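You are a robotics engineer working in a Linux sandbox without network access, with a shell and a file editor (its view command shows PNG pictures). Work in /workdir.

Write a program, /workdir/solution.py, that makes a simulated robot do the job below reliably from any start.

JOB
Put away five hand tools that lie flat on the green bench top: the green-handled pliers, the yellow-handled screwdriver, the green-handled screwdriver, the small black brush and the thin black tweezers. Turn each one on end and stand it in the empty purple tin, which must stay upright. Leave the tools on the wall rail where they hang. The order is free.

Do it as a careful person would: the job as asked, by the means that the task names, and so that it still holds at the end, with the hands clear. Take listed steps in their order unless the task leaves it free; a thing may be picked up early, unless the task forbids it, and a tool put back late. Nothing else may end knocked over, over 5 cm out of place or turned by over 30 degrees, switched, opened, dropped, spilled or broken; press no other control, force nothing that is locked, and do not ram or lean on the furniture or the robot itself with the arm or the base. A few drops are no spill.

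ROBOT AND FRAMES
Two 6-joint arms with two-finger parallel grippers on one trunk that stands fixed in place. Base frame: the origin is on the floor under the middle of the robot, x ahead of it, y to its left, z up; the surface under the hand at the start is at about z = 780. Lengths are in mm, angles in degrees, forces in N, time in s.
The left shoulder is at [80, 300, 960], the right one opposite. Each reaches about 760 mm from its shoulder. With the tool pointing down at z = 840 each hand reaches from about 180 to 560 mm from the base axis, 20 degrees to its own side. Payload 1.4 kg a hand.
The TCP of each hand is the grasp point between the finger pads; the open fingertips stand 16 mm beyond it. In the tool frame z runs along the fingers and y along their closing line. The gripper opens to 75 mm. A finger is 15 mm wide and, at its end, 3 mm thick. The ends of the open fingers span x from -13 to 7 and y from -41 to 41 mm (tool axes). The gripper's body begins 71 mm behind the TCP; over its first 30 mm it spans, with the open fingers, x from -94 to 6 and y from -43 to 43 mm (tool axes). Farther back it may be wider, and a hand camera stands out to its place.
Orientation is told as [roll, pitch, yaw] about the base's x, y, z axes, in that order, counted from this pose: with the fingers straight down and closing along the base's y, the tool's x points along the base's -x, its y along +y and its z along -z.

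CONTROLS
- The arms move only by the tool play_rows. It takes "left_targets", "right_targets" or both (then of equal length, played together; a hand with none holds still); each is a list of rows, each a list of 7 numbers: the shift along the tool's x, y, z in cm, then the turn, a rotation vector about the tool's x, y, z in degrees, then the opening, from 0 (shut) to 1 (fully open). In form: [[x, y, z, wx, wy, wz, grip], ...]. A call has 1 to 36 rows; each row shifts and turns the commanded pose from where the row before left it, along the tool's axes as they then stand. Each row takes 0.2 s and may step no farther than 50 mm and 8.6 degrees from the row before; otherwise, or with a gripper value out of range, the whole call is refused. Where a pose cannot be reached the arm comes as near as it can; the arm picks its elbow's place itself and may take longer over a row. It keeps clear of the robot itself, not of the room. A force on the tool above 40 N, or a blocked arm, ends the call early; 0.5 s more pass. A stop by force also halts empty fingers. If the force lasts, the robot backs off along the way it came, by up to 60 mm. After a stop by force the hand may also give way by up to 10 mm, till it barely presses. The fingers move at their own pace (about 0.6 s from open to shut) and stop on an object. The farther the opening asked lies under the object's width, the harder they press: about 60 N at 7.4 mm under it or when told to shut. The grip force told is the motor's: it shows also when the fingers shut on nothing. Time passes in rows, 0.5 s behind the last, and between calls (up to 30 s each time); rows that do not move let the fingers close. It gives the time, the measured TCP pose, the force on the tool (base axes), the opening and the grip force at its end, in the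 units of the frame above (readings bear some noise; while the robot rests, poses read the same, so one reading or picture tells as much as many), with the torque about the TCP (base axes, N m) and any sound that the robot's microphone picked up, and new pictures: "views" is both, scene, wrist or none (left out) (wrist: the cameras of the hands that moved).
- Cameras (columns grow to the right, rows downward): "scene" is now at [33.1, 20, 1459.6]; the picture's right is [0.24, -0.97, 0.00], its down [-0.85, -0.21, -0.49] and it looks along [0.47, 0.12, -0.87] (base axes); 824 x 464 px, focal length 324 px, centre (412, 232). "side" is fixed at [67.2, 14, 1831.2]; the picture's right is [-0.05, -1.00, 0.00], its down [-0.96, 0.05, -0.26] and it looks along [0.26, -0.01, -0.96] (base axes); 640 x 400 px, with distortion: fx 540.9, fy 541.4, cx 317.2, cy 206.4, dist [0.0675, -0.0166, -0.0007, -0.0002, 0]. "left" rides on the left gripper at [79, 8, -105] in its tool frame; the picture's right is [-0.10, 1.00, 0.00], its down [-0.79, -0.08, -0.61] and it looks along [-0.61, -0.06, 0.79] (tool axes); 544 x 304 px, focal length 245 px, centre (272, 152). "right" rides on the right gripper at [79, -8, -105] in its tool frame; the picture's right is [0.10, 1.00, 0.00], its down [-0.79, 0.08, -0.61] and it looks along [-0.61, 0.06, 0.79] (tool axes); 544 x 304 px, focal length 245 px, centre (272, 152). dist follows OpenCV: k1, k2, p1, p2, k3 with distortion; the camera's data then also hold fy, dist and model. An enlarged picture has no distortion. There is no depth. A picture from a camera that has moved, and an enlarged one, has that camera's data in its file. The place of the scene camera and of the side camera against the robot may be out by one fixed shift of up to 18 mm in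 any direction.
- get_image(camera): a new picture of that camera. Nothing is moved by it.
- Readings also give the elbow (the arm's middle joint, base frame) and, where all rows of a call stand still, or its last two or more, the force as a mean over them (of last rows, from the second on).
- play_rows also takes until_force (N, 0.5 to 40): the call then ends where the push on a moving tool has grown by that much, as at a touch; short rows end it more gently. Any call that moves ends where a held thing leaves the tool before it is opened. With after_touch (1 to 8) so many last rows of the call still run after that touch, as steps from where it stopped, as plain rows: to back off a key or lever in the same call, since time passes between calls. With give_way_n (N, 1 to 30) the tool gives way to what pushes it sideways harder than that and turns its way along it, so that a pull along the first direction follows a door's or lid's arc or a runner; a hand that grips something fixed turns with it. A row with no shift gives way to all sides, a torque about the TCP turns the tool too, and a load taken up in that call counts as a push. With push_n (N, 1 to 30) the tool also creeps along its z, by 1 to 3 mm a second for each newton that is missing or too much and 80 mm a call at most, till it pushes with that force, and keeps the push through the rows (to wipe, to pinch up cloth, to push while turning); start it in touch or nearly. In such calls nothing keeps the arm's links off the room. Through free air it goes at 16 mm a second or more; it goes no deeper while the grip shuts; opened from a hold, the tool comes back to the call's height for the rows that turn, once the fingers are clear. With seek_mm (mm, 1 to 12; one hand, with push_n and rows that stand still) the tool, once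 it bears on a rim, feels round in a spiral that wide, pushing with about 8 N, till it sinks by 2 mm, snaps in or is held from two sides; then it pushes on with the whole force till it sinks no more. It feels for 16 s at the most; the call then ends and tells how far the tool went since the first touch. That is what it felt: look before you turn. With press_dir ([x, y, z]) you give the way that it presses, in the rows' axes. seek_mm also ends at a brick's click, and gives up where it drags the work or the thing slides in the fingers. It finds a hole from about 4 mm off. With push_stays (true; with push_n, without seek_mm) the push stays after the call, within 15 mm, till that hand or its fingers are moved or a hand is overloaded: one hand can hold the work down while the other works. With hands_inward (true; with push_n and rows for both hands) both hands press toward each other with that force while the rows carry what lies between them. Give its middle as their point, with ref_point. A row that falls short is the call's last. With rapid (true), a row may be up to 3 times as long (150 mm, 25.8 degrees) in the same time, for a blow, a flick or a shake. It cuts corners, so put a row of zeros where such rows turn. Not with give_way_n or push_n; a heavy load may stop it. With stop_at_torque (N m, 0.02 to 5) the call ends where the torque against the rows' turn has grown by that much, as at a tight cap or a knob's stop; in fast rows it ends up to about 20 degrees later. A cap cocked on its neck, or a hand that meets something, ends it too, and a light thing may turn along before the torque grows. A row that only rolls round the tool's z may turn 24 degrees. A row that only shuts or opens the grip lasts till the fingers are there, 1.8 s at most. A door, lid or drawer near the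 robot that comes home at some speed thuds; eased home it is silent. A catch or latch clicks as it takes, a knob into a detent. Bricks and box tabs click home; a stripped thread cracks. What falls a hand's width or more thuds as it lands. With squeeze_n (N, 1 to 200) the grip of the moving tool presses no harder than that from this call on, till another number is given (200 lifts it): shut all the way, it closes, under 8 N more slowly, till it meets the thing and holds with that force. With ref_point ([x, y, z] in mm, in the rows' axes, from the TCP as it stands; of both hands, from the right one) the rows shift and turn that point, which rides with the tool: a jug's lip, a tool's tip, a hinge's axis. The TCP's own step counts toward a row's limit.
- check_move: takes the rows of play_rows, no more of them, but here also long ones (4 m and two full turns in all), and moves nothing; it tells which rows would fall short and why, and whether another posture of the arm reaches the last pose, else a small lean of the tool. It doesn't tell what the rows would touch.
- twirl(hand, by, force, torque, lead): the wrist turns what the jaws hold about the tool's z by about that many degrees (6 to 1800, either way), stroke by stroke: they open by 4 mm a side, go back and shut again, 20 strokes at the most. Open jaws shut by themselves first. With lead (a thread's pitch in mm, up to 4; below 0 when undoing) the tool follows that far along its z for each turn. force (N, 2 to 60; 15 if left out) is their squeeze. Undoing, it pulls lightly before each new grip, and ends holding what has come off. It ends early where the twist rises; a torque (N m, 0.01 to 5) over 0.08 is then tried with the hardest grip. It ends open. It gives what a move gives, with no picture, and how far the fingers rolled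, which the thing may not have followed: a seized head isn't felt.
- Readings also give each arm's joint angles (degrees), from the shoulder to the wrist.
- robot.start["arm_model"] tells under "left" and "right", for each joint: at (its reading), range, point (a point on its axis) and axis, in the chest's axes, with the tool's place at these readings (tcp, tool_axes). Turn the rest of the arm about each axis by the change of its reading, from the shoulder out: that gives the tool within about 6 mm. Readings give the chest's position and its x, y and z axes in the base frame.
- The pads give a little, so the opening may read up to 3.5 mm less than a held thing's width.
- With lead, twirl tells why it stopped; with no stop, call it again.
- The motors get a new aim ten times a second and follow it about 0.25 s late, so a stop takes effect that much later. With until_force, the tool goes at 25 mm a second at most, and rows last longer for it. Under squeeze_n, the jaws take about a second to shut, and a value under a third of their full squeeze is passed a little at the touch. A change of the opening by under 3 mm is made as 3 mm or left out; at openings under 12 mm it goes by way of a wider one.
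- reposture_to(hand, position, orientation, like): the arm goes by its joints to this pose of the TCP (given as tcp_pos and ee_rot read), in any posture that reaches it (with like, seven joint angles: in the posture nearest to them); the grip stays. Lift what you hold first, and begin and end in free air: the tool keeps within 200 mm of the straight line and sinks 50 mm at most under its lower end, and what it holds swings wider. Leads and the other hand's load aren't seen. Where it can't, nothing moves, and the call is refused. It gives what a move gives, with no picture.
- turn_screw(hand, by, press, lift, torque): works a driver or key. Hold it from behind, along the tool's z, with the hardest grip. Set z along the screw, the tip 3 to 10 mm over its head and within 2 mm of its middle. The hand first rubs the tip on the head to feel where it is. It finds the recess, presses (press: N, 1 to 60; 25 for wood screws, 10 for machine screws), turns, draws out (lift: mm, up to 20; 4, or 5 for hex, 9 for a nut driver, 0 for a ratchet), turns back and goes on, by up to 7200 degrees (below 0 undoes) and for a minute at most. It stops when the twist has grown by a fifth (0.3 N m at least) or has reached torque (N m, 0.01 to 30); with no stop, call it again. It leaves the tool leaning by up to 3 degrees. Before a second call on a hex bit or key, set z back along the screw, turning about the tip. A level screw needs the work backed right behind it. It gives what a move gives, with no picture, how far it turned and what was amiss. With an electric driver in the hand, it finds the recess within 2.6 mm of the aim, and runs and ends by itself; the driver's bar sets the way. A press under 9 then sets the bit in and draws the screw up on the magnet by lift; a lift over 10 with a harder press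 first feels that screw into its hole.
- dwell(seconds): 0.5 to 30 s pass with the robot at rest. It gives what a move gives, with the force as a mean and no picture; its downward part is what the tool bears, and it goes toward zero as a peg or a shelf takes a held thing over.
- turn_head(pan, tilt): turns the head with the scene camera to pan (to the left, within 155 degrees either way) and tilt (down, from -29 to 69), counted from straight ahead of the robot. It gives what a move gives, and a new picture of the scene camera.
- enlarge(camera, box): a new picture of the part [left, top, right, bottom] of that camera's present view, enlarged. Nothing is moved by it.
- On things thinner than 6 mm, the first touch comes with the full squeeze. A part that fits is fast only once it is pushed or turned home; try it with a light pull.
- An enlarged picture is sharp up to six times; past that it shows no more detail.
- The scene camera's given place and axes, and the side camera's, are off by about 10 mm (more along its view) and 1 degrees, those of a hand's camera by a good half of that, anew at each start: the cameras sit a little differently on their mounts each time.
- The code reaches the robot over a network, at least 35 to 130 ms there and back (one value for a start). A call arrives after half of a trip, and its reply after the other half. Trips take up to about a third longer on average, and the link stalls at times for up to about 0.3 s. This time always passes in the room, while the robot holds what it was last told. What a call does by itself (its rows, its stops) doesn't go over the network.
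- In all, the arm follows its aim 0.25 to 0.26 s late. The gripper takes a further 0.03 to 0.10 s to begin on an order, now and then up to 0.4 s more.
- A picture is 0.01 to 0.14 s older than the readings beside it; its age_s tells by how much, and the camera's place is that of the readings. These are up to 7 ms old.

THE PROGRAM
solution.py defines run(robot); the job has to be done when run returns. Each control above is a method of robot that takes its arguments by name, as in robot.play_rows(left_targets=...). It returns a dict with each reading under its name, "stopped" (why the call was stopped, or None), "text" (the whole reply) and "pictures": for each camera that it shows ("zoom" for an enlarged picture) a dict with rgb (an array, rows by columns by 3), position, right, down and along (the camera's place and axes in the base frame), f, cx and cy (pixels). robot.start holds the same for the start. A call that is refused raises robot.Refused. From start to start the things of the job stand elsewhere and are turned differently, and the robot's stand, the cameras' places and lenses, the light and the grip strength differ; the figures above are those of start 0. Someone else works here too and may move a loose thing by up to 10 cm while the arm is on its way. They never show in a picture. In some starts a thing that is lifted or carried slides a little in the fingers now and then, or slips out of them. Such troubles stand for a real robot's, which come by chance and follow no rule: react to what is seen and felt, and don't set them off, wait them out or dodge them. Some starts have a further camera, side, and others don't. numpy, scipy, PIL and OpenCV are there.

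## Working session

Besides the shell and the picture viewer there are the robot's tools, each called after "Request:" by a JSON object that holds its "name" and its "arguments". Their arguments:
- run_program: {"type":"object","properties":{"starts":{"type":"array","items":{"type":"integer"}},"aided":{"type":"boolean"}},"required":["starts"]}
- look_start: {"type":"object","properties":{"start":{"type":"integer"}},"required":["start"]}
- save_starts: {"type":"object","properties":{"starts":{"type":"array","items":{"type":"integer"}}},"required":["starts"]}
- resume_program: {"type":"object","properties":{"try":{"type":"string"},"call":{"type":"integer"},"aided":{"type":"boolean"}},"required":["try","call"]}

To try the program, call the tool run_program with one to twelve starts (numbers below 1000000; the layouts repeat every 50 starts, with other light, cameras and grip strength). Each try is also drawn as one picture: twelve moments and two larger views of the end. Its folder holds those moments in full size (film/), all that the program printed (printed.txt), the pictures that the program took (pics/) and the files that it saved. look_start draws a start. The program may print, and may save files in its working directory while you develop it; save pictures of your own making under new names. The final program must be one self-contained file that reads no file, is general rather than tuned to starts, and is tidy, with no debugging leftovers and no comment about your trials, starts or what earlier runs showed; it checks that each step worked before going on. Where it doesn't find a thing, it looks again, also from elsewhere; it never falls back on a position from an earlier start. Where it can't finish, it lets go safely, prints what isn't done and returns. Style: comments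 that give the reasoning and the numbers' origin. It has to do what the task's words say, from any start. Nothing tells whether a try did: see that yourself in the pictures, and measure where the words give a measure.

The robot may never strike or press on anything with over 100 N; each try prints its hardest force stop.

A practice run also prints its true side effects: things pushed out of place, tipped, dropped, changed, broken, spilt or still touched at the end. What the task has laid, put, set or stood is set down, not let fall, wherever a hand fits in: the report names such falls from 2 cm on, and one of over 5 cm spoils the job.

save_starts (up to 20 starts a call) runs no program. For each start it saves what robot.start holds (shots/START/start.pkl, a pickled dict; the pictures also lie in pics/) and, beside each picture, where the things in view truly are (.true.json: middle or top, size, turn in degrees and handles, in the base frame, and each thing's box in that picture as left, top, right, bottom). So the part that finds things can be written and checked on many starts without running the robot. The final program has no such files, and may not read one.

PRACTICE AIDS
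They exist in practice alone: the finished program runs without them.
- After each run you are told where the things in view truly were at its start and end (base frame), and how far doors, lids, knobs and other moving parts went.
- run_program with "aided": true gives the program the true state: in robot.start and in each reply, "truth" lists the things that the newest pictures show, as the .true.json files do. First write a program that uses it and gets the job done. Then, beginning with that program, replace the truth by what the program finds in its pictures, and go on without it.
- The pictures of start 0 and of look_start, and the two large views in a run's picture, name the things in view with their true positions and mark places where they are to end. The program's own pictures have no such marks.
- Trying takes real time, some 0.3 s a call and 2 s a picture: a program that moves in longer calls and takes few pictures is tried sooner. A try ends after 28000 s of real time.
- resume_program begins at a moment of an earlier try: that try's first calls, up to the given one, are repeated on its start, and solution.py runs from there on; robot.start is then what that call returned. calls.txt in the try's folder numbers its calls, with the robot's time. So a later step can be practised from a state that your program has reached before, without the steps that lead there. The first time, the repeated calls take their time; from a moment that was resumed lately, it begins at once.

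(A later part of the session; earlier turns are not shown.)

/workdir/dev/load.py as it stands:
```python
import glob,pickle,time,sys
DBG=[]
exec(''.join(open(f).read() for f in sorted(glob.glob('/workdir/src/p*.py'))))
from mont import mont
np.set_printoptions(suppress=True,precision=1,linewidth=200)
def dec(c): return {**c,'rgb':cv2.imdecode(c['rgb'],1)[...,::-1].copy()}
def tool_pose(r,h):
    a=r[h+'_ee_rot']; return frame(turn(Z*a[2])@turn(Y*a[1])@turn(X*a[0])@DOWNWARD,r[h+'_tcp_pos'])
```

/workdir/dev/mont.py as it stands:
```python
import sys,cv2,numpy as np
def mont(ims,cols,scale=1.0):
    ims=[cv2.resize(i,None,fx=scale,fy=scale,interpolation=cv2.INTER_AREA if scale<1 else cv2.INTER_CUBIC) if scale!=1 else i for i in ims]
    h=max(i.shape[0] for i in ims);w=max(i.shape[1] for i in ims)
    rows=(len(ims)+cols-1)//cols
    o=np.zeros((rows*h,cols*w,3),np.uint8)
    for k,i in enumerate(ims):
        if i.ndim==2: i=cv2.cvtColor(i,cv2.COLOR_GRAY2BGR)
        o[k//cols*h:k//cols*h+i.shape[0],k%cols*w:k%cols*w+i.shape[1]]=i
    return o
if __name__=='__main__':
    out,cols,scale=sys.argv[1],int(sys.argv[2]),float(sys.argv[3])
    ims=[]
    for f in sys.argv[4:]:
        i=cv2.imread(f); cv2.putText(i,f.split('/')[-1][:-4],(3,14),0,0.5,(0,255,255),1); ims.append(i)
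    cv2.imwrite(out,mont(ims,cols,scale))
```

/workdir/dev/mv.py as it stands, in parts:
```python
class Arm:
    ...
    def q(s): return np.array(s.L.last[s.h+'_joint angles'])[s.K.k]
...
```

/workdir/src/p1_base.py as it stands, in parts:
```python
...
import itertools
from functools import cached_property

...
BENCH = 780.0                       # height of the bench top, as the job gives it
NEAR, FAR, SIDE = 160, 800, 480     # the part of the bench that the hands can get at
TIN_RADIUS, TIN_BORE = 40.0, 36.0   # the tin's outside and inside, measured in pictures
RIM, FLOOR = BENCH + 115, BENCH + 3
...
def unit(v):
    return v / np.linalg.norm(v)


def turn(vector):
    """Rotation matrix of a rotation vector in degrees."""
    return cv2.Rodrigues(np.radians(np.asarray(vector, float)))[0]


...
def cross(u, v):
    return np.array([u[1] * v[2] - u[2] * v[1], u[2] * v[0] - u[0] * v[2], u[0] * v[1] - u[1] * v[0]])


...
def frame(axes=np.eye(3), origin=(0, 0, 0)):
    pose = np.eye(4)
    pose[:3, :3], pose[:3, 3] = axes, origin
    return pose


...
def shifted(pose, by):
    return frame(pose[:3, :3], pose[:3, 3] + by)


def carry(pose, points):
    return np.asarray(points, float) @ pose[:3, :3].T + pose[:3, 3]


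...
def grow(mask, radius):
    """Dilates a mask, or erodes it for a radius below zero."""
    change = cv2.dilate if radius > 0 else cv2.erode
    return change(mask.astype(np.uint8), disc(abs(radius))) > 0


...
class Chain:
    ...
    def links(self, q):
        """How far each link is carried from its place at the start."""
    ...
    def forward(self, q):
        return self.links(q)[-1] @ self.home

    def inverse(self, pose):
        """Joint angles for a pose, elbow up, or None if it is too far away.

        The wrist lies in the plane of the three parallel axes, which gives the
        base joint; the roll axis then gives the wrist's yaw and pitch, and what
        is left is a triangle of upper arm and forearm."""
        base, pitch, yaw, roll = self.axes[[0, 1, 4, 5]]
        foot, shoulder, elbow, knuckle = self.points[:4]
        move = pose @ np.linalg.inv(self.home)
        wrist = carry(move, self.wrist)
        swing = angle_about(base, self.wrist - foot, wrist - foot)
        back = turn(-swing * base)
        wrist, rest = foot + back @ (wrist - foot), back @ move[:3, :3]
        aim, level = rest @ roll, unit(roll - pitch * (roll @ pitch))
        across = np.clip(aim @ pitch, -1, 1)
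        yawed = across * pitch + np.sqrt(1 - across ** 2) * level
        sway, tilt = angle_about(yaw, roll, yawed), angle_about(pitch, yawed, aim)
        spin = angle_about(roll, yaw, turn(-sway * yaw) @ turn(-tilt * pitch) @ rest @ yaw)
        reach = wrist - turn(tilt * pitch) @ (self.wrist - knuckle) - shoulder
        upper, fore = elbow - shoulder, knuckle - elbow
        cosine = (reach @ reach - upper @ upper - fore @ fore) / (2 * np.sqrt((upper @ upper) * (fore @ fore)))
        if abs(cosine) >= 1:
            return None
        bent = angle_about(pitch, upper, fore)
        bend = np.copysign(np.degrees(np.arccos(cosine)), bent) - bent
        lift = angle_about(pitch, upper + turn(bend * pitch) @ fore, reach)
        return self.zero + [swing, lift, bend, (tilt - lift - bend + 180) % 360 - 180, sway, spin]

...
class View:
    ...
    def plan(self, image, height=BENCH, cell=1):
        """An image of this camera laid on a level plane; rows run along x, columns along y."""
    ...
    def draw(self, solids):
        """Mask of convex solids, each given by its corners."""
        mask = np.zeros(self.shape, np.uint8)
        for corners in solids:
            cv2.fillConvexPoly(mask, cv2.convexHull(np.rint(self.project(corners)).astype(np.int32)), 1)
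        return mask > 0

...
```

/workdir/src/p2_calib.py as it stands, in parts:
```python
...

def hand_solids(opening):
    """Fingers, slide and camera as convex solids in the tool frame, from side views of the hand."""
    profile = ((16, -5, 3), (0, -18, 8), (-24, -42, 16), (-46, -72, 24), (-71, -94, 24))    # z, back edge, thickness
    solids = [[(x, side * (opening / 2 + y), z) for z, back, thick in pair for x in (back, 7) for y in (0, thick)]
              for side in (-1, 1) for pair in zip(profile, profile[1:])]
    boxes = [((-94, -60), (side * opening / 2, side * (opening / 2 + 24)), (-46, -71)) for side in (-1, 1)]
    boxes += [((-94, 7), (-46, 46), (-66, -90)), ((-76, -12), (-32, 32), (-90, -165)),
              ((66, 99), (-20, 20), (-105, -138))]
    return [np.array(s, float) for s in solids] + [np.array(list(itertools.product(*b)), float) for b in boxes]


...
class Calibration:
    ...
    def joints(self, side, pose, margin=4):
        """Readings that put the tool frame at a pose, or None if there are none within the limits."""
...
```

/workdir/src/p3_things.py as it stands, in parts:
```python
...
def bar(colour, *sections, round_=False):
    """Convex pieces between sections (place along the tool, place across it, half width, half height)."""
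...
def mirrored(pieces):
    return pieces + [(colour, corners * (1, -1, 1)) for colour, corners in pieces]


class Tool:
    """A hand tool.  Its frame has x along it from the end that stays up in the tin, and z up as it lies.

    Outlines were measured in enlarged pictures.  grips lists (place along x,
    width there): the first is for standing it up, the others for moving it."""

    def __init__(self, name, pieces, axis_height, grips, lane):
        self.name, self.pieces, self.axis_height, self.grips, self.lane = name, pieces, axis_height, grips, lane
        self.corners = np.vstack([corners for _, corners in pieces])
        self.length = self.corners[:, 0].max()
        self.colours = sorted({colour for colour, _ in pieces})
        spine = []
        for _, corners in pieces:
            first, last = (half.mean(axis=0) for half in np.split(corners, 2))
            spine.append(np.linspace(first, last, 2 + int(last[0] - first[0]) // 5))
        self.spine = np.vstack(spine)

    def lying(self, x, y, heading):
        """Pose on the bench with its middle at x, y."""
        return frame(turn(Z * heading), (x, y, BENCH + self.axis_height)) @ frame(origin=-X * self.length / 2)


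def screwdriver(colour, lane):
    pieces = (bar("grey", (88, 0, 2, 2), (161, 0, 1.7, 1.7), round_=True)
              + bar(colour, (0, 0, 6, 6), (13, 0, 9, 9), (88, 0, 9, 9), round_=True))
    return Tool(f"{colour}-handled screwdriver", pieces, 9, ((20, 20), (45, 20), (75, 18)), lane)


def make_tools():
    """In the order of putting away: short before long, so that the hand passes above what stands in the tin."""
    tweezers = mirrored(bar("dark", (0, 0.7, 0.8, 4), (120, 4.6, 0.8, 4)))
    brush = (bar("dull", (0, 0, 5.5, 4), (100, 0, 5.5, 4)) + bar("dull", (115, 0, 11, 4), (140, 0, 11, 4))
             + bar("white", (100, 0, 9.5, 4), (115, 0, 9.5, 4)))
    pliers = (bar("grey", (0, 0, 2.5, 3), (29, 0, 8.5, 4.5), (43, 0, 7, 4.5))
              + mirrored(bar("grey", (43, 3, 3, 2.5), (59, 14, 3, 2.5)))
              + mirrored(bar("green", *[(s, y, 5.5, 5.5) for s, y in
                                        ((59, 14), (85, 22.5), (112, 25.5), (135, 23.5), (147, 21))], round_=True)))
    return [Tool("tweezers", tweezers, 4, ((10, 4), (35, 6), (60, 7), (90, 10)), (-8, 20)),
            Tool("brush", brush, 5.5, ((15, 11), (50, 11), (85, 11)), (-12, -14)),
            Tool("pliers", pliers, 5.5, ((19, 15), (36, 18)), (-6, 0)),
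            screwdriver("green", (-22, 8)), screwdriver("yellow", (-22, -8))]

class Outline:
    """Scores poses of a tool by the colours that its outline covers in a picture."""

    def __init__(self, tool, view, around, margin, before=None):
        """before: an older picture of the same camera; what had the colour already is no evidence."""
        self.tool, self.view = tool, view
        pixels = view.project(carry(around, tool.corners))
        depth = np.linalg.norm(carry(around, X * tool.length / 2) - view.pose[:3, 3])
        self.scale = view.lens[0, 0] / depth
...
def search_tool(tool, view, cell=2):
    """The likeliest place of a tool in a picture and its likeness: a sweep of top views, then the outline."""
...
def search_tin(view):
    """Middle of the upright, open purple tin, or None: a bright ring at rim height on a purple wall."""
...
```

View /workdir/v/a.png

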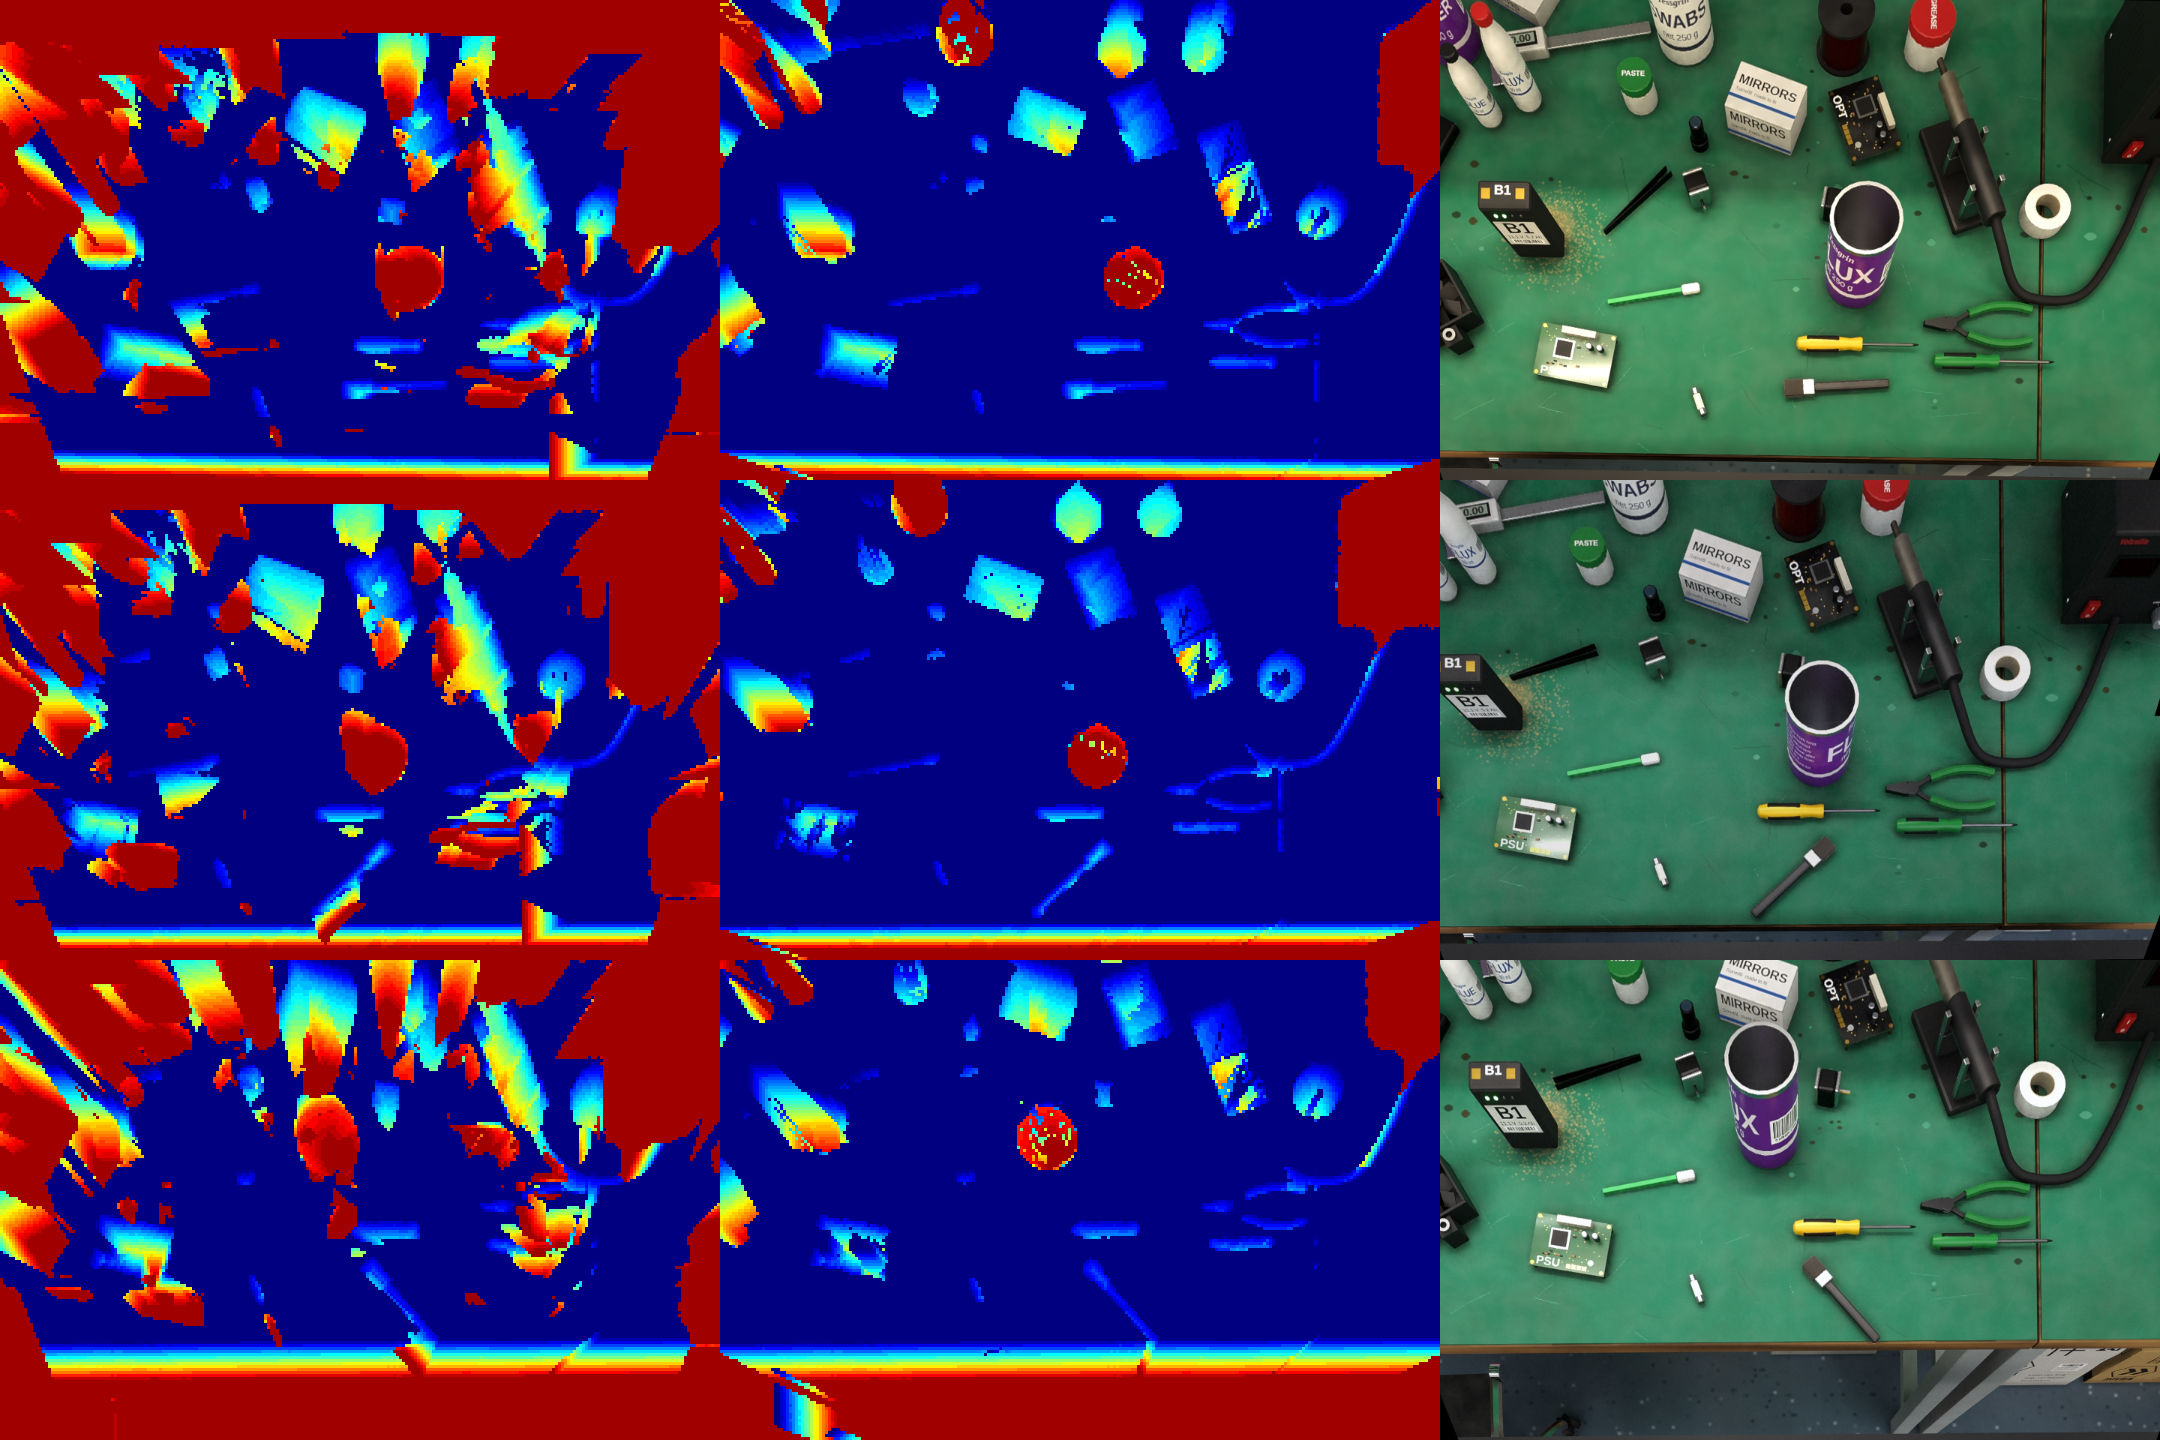

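```bash
cd /workdir
cd dev; python3 - <<'E'
from load import *
C,Zs,ALL,truth,st=pickle.load(open('/tmp/cal0.pkl','rb'))
K=C.chains['left']; print(K.zero,K.low,K.high); print(K.points); print(K.axes); print(K.wrist); print(K.home)
for r in(250,350,450,550):
  for z in(796,870,900):
    print(r,z,[ (lambda q:None if q is None else q[1:4].round().tolist())(K.inverse(frame(turn(Y*p)@DOWNWARD,(80+r,300,z)))) for p in(-20,0,20)])
for q in([-50,5,75,70,90,0],[10,15,75,70,90,0],[-25,10,75,70,90,0]): print(K.forward(np.array(q,float))[:3,3])
import timeit
P=frame(turn(Y*10)@DOWNWARD,(400,200,800)); print(timeit.timeit(lambda:C.joints('left',P),number=200)/200, timeit.timeit(lambda:K.links(K.zero),number=200)/200)
E
```

```text
[ 0.3 26.8 93.1 60.1 89.7 -0.3] [-148.  -88.    2.  -88.    2. -118.] [173. 118. 175.  88. 178. 118.]
[[  60.1  300.1  919. ]
 [  80.1  300.   959.9]
 [ 199.   299.3 1195.6]
 [ 441.3  298.  1125.5]
 [ 480.7  297.8 1051.5]
 [ 441.2  297.8 1016.2]]
[[ 0.  0. -1.]
 [ 0.  1.  0.]
 [ 0.  1.  0.]
 [ 0.  1.  0.]
 [ 1. -0. -0.]
 [ 0.  0.  1.]]
[ 441.2  298.  1051.5]
[[ -1.    0.   -0.  397.2]
 [  0.    1.   -0.  297.5]
 [  0.   -0.   -1.  885.2]
 [  0.    0.    0.    1. ]]
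250 796 [[8.0, 143.0, 9.0], [23.0, 122.0, 35.0], [41.0, 100.0, 59.0]]
250 870 [[-4.0, 134.0, 30.0], [14.0, 114.0, 52.0], [33.0, 95.0, 73.0]]
250 900 [[-6.0, 129.0, 37.0], [12.0, 110.0, 58.0], [30.0, 91.0, 78.0]]
350 796 [[26.0, 118.0, 17.0], [41.0, 92.0, 47.0], [62.0, 59.0, 78.0]]
350 870 [[17.0, 110.0, 33.0], [35.0, 84.0, 61.0], [57.0, 51.0, 91.0]]
350 900 [[15.0, 106.0, 39.0], [33.0, 80.0, 67.0], [57.0, 45.0, 98.0]]
450 796 [[44.0, 86.0, 30.0], [67.0, 43.0, 70.0], None]
450 870 [[38.0, 79.0, 43.0], None, None]
450 900 [[37.0, 74.0, 49.0], None, None]
550 796 [[77.0, 22.0, 61.0], None, None]
550 870 [None, None, None]
550 900 [None, None, None]
[ 288.9  572.8 1094.4]
[ 428.6  235.1 1034. ]
[ 392.2  454.9 1064.6]
0.00028367707500365213 5.892629000300076e-05
```

```bash
cd /workdir; python3 - <<'E'
s=open('src/p3_things.py').read()
a=s.index("class Tool:"); b=s.index("class Outline:")
s=s[:a]+'''class Tool:
    """A hand tool.  Its frame has x along it from one end, and z up as it lies.

    Outlines were measured in enlarged pictures.  A grip is (place along x,
    width there).  By an end grip it can be stood up, since the rest of it then
    reaches the tin's floor; other grips serve to move it on the bench.  lane is
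    where its foot goes in the tin: away from the hand, and to the hand's left."""

    def __init__(self, name, pieces, axis_height, end_grips, other_grips, lane, rolls=(0, -10, 10, -20, 20, -30, 30)):
        self.name, self.pieces, self.axis_height, self.lane, self.rolls = name, pieces, axis_height, lane, rolls
        self.end_grips, self.grips = end_grips, end_grips + other_grips
        self.corners = np.vstack([corners for _, corners in pieces])
        self.length = self.corners[:, 0].max()
        self.colours = sorted({colour for colour, _ in pieces})
        spine = []
        for _, corners in pieces:
            first, last = (half.mean(axis=0) for half in np.split(corners, 2))
            spine.append(np.linspace(first, last, 2 + int(last[0] - first[0]) // 5))
        self.spine = np.vstack(spine)
        self.place = None       # x, y and heading where it was last seen lying

    def lying(self, x, y, heading):
        """Pose on the bench with its middle at x, y."""
        return frame(turn(Z * heading), (x, y, BENCH + self.axis_height)) @ frame(origin=-X * self.length / 2)

    def solids(self, pose):
        return [carry(pose, corners) for _, corners in self.pieces]


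def screwdriver(colour, lane):
    pieces = (bar("grey", (88, 0, 2, 2), (161, 0, 1.7, 1.7), round_=True)
              + bar(colour, (0, 0, 6, 6), (13, 0, 9, 9), (88, 0, 9, 9), round_=True))
    return Tool(f"{colour}-handled screwdriver", pieces, 9, [(24, 19)], [(48, 19), (78, 18), (108, 4)], lane)


def make_tools():
    """In the order of putting away.

    The pliers are nearly as wide as the tin, so they get it empty.  Then short
    goes before long, so that the fingers pass above what stands in it.  A hand
    that leans to the side would twist the flat pliers against the bench."""
    tweezers = mirrored(bar("dark", (0, 0.7, 0.8, 4), (120, 4.6, 0.8, 4)))
    brush = (bar("dull", (0, 0, 5.5, 4), (100, 0, 5.5, 4)) + bar("dull", (115, 0, 11, 4), (140, 0, 11, 4))
             + bar("white", (100, 0, 9.5, 4), (115, 0, 9.5, 4)))
    pliers = (bar("grey", (0, 0, 2.5, 3), (29, 0, 8.5, 4.5), (43, 0, 7, 4.5))
              + mirrored(bar("grey", (43, 3, 3, 2.5), (59, 14, 3, 2.5)))
              + mirrored(bar("green", *[(s, y, 5.5, 5.5) for s, y in
                                        ((59, 14), (85, 22.5), (112, 25.5), (135, 23.5), (147, 21))], round_=True)))
    return [Tool("pliers", pliers, 5.5, [(28, 17)], [], (-6, 0), rolls=(0,)),
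            Tool("tweezers", tweezers, 4, [(13, 4), (107, 10)], [(40, 6), (80, 8)], (-18, 0)),
            Tool("brush", brush, 5.5, [(20, 11), (108, 19)], [(50, 11), (80, 11)], (-20, 0)),
            screwdriver("green", (-22, 8)), screwdriver("yellow", (-22, -8))]


'''+s[b:]
open('src/p3_things.py','w').write(s)
s=open('src/p2_calib.py').read()
s=s.replace("boxes += [((-94, 7), (-46, 46), (-66, -90))","boxes += [((-94, 7), (-46, 46), (-60, -90))")
s=s.replace("def hand_solids(opening):","@cache\ndef hand_solids(opening):")
open('src/p2_calib.py','w').write(s)
s=open('src/p1_base.py').read()
s=s.replace("from functools import cached_property","from functools import cache, cached_property")
s=s.replace('''    def inverse(self, pose):''','''    def skeleton(self, q):
        """Shoulder, elbow, the forearm's end and the two ends of the wrist's motor."""
        moves = self.links(q)
        return np.vstack([carry(moves[i], self.points[i]) for i in (1, 2, 3)]
                         + [carry(moves[3], self.wrist + np.outer((-50, 50), self.axes[4]))])

    def inverse(self, pose):''')
open('src/p1_base.py','w').write(s)
E
cat > src/p4_plan.py <<'E'


# ---------------------------------------------------------------- what stands in the way

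CELL = 4                                # side of the obstacle map's cells
LEVELS = np.arange(CELL / 2, 132, CELL)  # nothing within reach is much taller than the tin
CELL_X, CELL_Y = np.mgrid[NEAR:FAR:CELL, -SIDE:SIDE:CELL]


def heights(sights):
    """Height of what stands on each cell: a column ends where some camera sees bare bench through it."""
    standing, height = np.ones(CELL_X.shape, bool), np.zeros(CELL_X.shape)
    sights = [(view, grow(clear, -1).astype(np.float32)) for view, clear in sights]
    for level in LEVELS:
        for view, clear in sights:
            standing &= view.plan(clear, BENCH + level, CELL) < 0.9
        height[standing] = level + CELL / 2
    return height


class Room:
    """Distances to the things on the bench, the tin among them."""

    def __init__(self, height, front, tin, stocked):
        self.front, self.tin, self.stocked = front, tin, stocked
        # Shiny faces mirror the bench and come out too small, so everything is widened by a cell.
        height = ndimage.grey_dilation(np.where(CELL_X > front + 16, height, 0), 3)
        self.distance = CELL * (ndimage.distance_transform_edt(LEVELS[:, None, None] > height) - 0.5)

    def gaps(self, points, tin=True):
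        x, y, z = points.T
        cells = np.rint([(z - BENCH - LEVELS[0]) / CELL, (x - NEAR) / CELL, (y + SIDE) / CELL]).astype(int)
        gaps = self.distance[tuple(np.clip(cells, 0, np.array(self.distance.shape)[:, None] - 1))]
        gaps = gaps + np.maximum(0, z - BENCH - LEVELS[-1])
        # Beyond the map's height: the robot's own stand, the wall, and the tall gear in the far corners.
        gaps = np.min([gaps, np.maximum(x - NEAR, z - 1020), FAR - x, np.maximum(470 - x, 440 - np.abs(y))], axis=0)
        if tin:
            radius = np.hypot(x - self.tin[0], y - self.tin[1])
            gaps = np.minimum(gaps, np.maximum(radius - TIN_RADIUS, z - RIM))
            if self.stocked:    # leaning tools stand out by up to 20 mm sideways and 45 mm upward
                gaps = np.minimum(gaps, np.max([radius - TIN_RADIUS - 20, z - RIM - 45, RIM - z], axis=0))
        return gaps


@cache
def hand_points(opening):
    """Points through the hand's solids, and how much less room each needs than the body does.

    Aiming errors grow with the distance from the fingertips, which the hand camera guides."""
    points = np.vstack([np.linspace(a, b, 2 + int(np.linalg.norm(a - b) / 8))
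                        for corners in hand_solids(opening) for a, b in itertools.combinations(corners, 2)])
    points = points[np.unique(np.rint(points / 6), axis=0, return_index=True)[1]]
    return points, np.clip(6 + points[:, 2] / 10, 0, 6)


def clearance(room, chain, q, hand, opening, load=(), tin=True):
    """Least gap of the hand, the wrist and the points of a load (in the tool frame) to anything."""
    points, allowance = hand_points(opening)
    placed = carry(hand, points)
    gap = min((room.gaps(placed, tin) + allowance).min(), placed[points[:, 2] < -40, 2].min() - BENCH)
    wrist = chain.skeleton(q)[2:]
    gap = min(gap, room.gaps(wrist).min() - 36, wrist[:, 2].min() - BENCH - 36)       # the motors' radius
    if len(load):
        placed = carry(hand, load)
        gap = min(gap, room.gaps(placed, tin).min(), placed[:, 2].min() - BENCH)
    return gap


def crowding(gap):
    """Cost of a gap: none from 20 mm up, steep below the 8 mm that the hand may be out by."""
    return np.inf if gap < 1 else max(0, 20 - gap) / 8 + max(0, 8 - gap) ** 1.5


# ---------------------------------------------------------------- choosing grips and poses

PAD = np.array([1.0, 0.0, 10.0])        # middle of the fingertips' rounding, 6 mm from their end
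LEAN = 13                               # a tool let go at this lean falls to the far rim
HOVER = 70


class Grip:
    """How a hand holds a tool.  held is the tool's pose in the hand's frame.

    With sense 1 the tool's x runs toward the hand camera.  tilt leans the hand
    along the tool, away from the camera's side, and roll leans it sideways."""

    def __init__(self, side, tool, along, width, sense, tilt, roll):
        self.side, self.tool, self.along, self.width, self.sense = side, tool, along, width, sense
        self.opening = width + (28 if roll == 0 else 20)
        # A hand that leans sideways stands on one finger, and sinks as that finger closes.
        self.sink = (self.opening - width) / 2 * np.sin(np.radians(abs(roll)))
        axes = turn(X * roll) @ np.diag([sense, -sense, -1.0]) @ turn(Y * tilt)
        pad = np.array([along, 0, 6 - tool.axis_height + (width / 2 + 2) * np.sin(np.radians(abs(roll)))])
        self.on_tool = frame(axes, pad - axes @ PAD)
        self.held = np.linalg.inv(self.on_tool)
        self.tilt, self.roll = tilt, roll

    def hand(self, place):
        return self.tool.lying(*place) @ self.on_tool

    @property
    def foot(self):
        """The end that goes into the tin, in the hand's frame."""
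        return carry(self.held, X * self.tool.length * (self.sense > 0))

    def upright(self, foot, azimuth):
        """Hand pose that has the tool's foot at a point, its top leaning the way the hand points."""
        down = self.sense * self.held[:3, 0]
        across = unit(Y - down * down[1])
        wanted = turn(Z * azimuth) @ turn(Y * LEAN) @ np.column_stack([-Z, Y, X])
        axes = wanted @ np.column_stack([down, across, cross(down, across)]).T
        return frame(axes, foot - axes @ self.foot)


class Planner:
    """Picks the cheapest of many candidates.  Costs add up crowding, awkward angles and earlier failures."""

    def __init__(self, calibration, room, failures):
        self.calibration, self.room, self.failures = calibration, room, failures
        self.approaches = {}

    def cost(self, side, hand, opening, load=(), tin=True):
        q = self.calibration.joints(side, hand)
        if q is None:
            return np.inf
        return crowding(clearance(self.room, self.calibration.chains[side], q, hand, opening, load, tin))

    def raised(self, side, hand, height):
        """The pose higher up, pointing outward no more than the wrist's limit and the reach ask for."""
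        outward = hand[:3, 3] - self.calibration.chains[side].points[0]
        for pitch in range(0, 32, 2):
            pose = frame(turn(pitch * unit(cross(outward, Z))) @ hand[:3, :3], hand[:3, 3] + Z * height)
            if self.calibration.joints(side, pose) is not None:
                return pose
        return None

    def grip_cost(self, grip, place):
        hand = shifted(grip.hand(place), Z * grip.sink)
        cost = self.cost(grip.side, hand, grip.opening)
        if cost < np.inf:
            # The tool may turn out to lie a little farther off, and the hand has to get above it.
            farther = shifted(hand, 10 * unit((hand[:3, 3] - self.calibration.chains[grip.side].points[0]) * (1, 1, 0)))
            hover = self.raised(grip.side, hand, HOVER)
            if self.calibration.joints(grip.side, farther, 8) is None or hover is None:
                return np.inf
            cost += self.cost(grip.side, hover, 75) / 2
        return cost + (grip.roll / 14) ** 2 + sum(
            2 + (old.sense == grip.sense) + (old.tilt == grip.tilt) + (old.roll == grip.roll)
            for old in self.failures if (old.tool, old.side, old.along) == (grip.tool, grip.side, grip.along))

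    def in_tin(self, grip, azimuth, lane, height):
        """Hand pose with the foot in a lane.  At the mouth the foot keeps nearer the middle, clear of the rim."""
        share = np.interp(height, (FLOOR + 30, RIM), (1, 0.6))
        offset = turn(Z * azimuth)[:2, :2] @ lane * share
        return grip.upright(np.array([*(self.room.tin + offset), height]), azimuth)

    def deepest(self, grip, azimuth, lane):
        """Lowest height of the foot at which the fingers stay 5 mm above the rim."""
        points = carry(self.in_tin(grip, azimuth, lane, FLOOR), hand_points(grip.width + 16)[0])
        over_rim = np.abs(np.hypot(*(points[:, :2] - self.room.tin).T) - TIN_RADIUS + 2) < 9
        return FLOOR + RIM + 5 - points[over_rim, 2].min()

    def approach(self, grip):
        """Cost and azimuth of the best way to the tin: somewhat from the side, so that the head sees it."""
        x, y = self.room.tin - self.calibration.chains[grip.side].points[0, :2]
        outward, inward = np.degrees(np.arctan2(y, x)), 1 if grip.side == "right" else -1
        options = []
        for swing in range(-30, 50, 10):
            azimuth = outward + inward * swing
            poses = [self.in_tin(grip, azimuth, grip.tool.lane, height) for height in (FLOOR, RIM + 65)]
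            cost = sum(self.cost(grip.side, pose, grip.width + 16, tin=False) for pose in poses)
            roomy = all(self.calibration.joints(grip.side, shifted(pose, 15 * unit(np.array([x, y, 0]))), 8) is not None
                        for pose in poses)
            options.append((cost + abs(swing - 20) / 20 + 3 * (not roomy), azimuth))
        return min(options)

    def standing_grip(self, tool, place, rolls):
        """Cost and the best grip for standing a tool up from a place.  A tilt keeps the hand off the rim."""
        best = np.inf, None
        for side, (rank, (along, width)), tilt, roll in itertools.product(
                self.calibration.chains, enumerate(tool.end_grips), (20, 10, 0), rolls):
            grip = Grip(side, tool, along, width, 1 if along < tool.length / 2 else -1, tilt, roll)
            cost = self.grip_cost(grip, place) + rank + (20 - tilt) / 10
            if cost < best[0]:
                key = side, tool, along, tilt
                if key not in self.approaches:
                    self.approaches[key] = self.approach(grip)[0]
                if cost + self.approaches[key] < best[0]:
                    best = cost + self.approaches[key], grip
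        return best

    def free_places(self, tool):
        """Places where a tool would lie well within the bench with 20 mm round it, nearest first."""
        places = []
        for place in itertools.product(range(270, 500, 30), range(-300, 330, 30), range(0, 360, 30)):
            points = carry(tool.lying(*place), tool.spine)
            if points[:, 0].min() > self.room.front + 40 and self.room.gaps(points).min() > 20:
                places.append(place)
        return sorted(places, key=lambda p: np.hypot(*(p[:2] - tool.place[:2])) + abs((p[2] - tool.place[2] + 180) % 360 - 180))

    def fetch(self, tool):
        """Cost, grip and goal for moving a tool to where it can be stood up from."""
        grips = [Grip(side, tool, along, width, sense, tilt, roll) for side, (along, width), sense, tilt, roll in
                 itertools.product(self.calibration.chains, tool.grips, (1, -1), range(-40, 30, 10), tool.rolls)]
        costs = [self.grip_cost(grip, tool.place) + abs(grip.tilt) / 30 + abs(grip.along - tool.length / 2) / 60
                 + 2 * (grip.width < 5) for grip in grips]
        ranked = [(costs[i], grips[i]) for i in np.argsort(costs)[:12] if costs[i] < np.inf]
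        best = np.inf, None, None
        for rank, place in enumerate(self.free_places(tool)[:300]):
            for cost, grip in ranked:
                cost += rank / 100 + self.cost(grip.side, grip.hand(place), grip.opening)
                if cost < best[0] and self.raised(grip.side, grip.hand(place), HOVER) is not None:
                    cost += self.standing_grip(tool, place, (0,))[0]
                    if cost < best[0]:
                        best = cost, grip, place
                    break
        return best
E
cd dev; cat > t7.py <<'E'
from load import *
for s in map(int,sys.argv[1:]):
    C,Zs,ALL,truth,st=pickle.load(open(f'/tmp/cal{s}.pkl','rb')); ov=Zs[4]
    for v in Zs+[a[2] for a in ALL]: v.__dict__.pop('colours',0); v.__dict__.pop('bare',0)
    tin=search_tin(ov); H=heights([(v,v.bare&v.open) for v in Zs[:4]+[a[2] for a in ALL]]); H[np.hypot(CELL_X-tin[0],CELL_Y-tin[1])<50]=0
    front=NEAR+np.argmax((ov.plan(ov.bare)[:,200:-200]>0.5).mean(1)>0.5); print('==',s,'tin',tin,'front',front)
    tools=make_tools()
    for T in [tools[i] for i in(0,3,4,2,1)]:
        T.place,l=search_tool(T,ov); ov.open&=~grow(ov.draw(T.solids(T.lying(*T.place))),2)
    for k,T in enumerate(tools):
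        H[grow(ov.plan(ov.draw(T.solids(T.lying(*T.place))),BENCH,CELL)>0.1,1)]=0
        t=time.time(); P=Planner(C,Room(H,front,tin,k>0),[]); c,g=P.standing_grip(T,T.place,T.rolls)
        d=lambda g:None if g is None else (g.side,g.along,g.sense,g.tilt,g.roll)
        print(' ',T.name[:8],T.place,'%.1f'%c,d(g),g and np.round(P.approach(g),1),g and round(P.deepest(g,P.approach(g)[1],T.lane)),'%.1fs'%(time.time()-t),end=' ')
        if c>4:
            t=time.time(); c,g,p=P.fetch(T); print('FETCH %.1f'%c,d(g),p,'%.1fs'%(time.time()-t),end='')
        print()
E
(timeout 400 python3 t7.py 0 4 5 > /tmp/a.txt 2>&1) & (timeout 400 python3 t7.py 7 8 15 > /tmp/b.txt 2>&1); wait; cat /tmp/a.txt /tmp/b.txt
```

```text
== 0 tin [427.1 -73. ] front 192
  pliers [ 363.8 -236.5  269.5] inf None None None 0.1s FETCH 4.0 ('right', 28, 1, -20, 0) (420, 30, 330) 0.4s
  tweezers [528.9 214.1 314.1] 23.5 ('left', 107, -1, 0, 20) [  0.  -65.5] 796 0.1s FETCH 1.7 ('left', 40, -1, 0, 10) (480, 90, 270) 1.3s
  brush [283.  -49.8  93.2] 1.6 ('right', 108, -1, 20, -10) [ 0.  51.7] 791 0.2s 
  green-ha [ 313.8 -252.2  268.8] 3.7 ('right', 24, 1, 10, 20) [ 0.  51.7] 772 0.1s 
  yellow-h [337.2 -75.2 268.9] 1.8 ('right', 24, 1, 20, 0) [ 0.  51.7] 773 0.1s 
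== 4 tin [ 415.6 -111.1] front 183
  pliers [ 364.5 -279.   271.5] inf None None None 0.1s FETCH 3.8 ('right', 28, 1, -20, 0) (420, 0, 330) 0.4s
  tweezers [547.8 233.5 343. ] inf None None None 0.1s FETCH 2.5 ('left', 40, -1, 0, 10) (480, 120, 240) 1.7s
  brush [231.1 -23.3 116.5] 2.0 ('left', 20, 1, 10, -10) [  0.  -69.1] 777 0.2s 
  green-ha [ 315.2 -297.2  271. ] 4.4 ('right', 24, 1, 0, 20) [ 0. 48.] 772 0.2s FETCH 0.7 ('right', 78, -1, 0, 0) (330, -270, 300) 2.2s
  yellow-h [ 331.8 -117.9  270.7] 1.1 ('right', 24, 1, 20, 10) [ 0. 48.] 772 0.2s 
== 5 tin [429.6 -24.5] front 208
  pliers [ 385.2 -186.   270.5] inf None None None 0.1s FETCH 3.5 ('right', 28, 1, -30, 0) (330, 120, 180) 0.3s
  tweezers [550.7 327.2 289.4] 4.0 ('left', 107, -1, 10, 10) [  0.  -61.3] 792 0.2s 
  brush [266.7   9.3 313.3] 25.0 ('right', 108, -1, 10, 30) [ 0.  56.7] 795 0.2s FETCH 1.4 ('right', 108, 1, 0, 0) (270, -60, 270) 1.9s
  green-ha [ 335.  -204.5  271. ] 6.0 ('right', 24, 1, 0, 20) [ 0.  56.7] 772 0.2s FETCH 0.1 ('right', 78, -1, 0, 0) (270, -210, 270) 2.1s
  yellow-h [354.  -24.  270.2] 2.8 ('right', 24, 1, 10, 10) [ 0.  56.7] 773 0.2s 
== 7 tin [559.8  41.6] front 291
  pliers [ 468.8 -232.5  271.1] 2.4 ('right', 28, 1, 10, 0) [ 0.  54.4] 786 0.2s 
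  tweezers [647.6 270.5 105.8] 8.6 ('left', 13, 1, 0, -30) [  0.5 -37.4] 796 0.2s FETCH 9.5 ('left', 13, 1, 0, -30) (390, 60, 30) 0.5s
  brush [342.  -57.1  41. ] 0.7 ('left', 20, 1, 20, 0) [  0.  -47.4] 773 0.2s 
  green-ha [ 419.4 -250.6  270.7] 1.1 ('right', 24, 1, 10, 0) [ 0.  54.4] 775 0.2s 
  yellow-h [438.5 -71.2 270.2] 3.6 ('right', 24, 1, 10, 10) [ 0.  54.4] 773 0.1s 
== 8 tin [582.1  41. ] front 248
  pliers [ 425.3 -229.7  271.7] 2.4 ('right', 28, 1, 10, 0) [ 0.  53.1] 786 0.2s 
  tweezers [552.4 270.5   6.5] inf None None None 0.1s FETCH 2.4 ('left', 107, -1, -20, 10) (360, 120, 60) 1.3s
  brush [459.5 -53.5  89.8] 1.0 ('right', 20, 1, 10, 0) [ 0.  53.1] 778 0.2s 
  green-ha [ 376.  -249.8  270.5] 1.4 ('right', 24, 1, 10, 0) [ 0.  53.1] 775 0.2s 
  yellow-h [395.5 -70.2 270.2] 1.5 ('right', 24, 1, 10, 0) [ 0.5 43.1] 775 0.2s 
== 15 tin [536.2   8.4] front 299
  pliers [ 477.8 -172.2  272.2] 18.2 ('right', 28, 1, 0, 0) [ 0.  52.9] 791 0.1s FETCH 6.6 ('right', 28, -1, 0, 0) (480, -90, 330) 0.1s
  tweezers [599.4 292.5 217.8] inf None None None 0.1s FETCH 2.7 ('left', 80, 1, -20, 0) (360, -90, 90) 0.8s
  brush [397.5 114.7  24.8] 0.0 ('left', 20, 1, 20, 0) [  0.  -51.5] 773 0.2s 
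  green-ha [ 429.  -189.5  272. ] 2.7 ('right', 24, 1, 0, 10) [ 0.  52.9] 774 0.2s 
  yellow-h [444.5 -12.5 271.8] 3.7 ('right', 24, 1, 10, 20) [ 0.  52.9] 772 0.1s 
```

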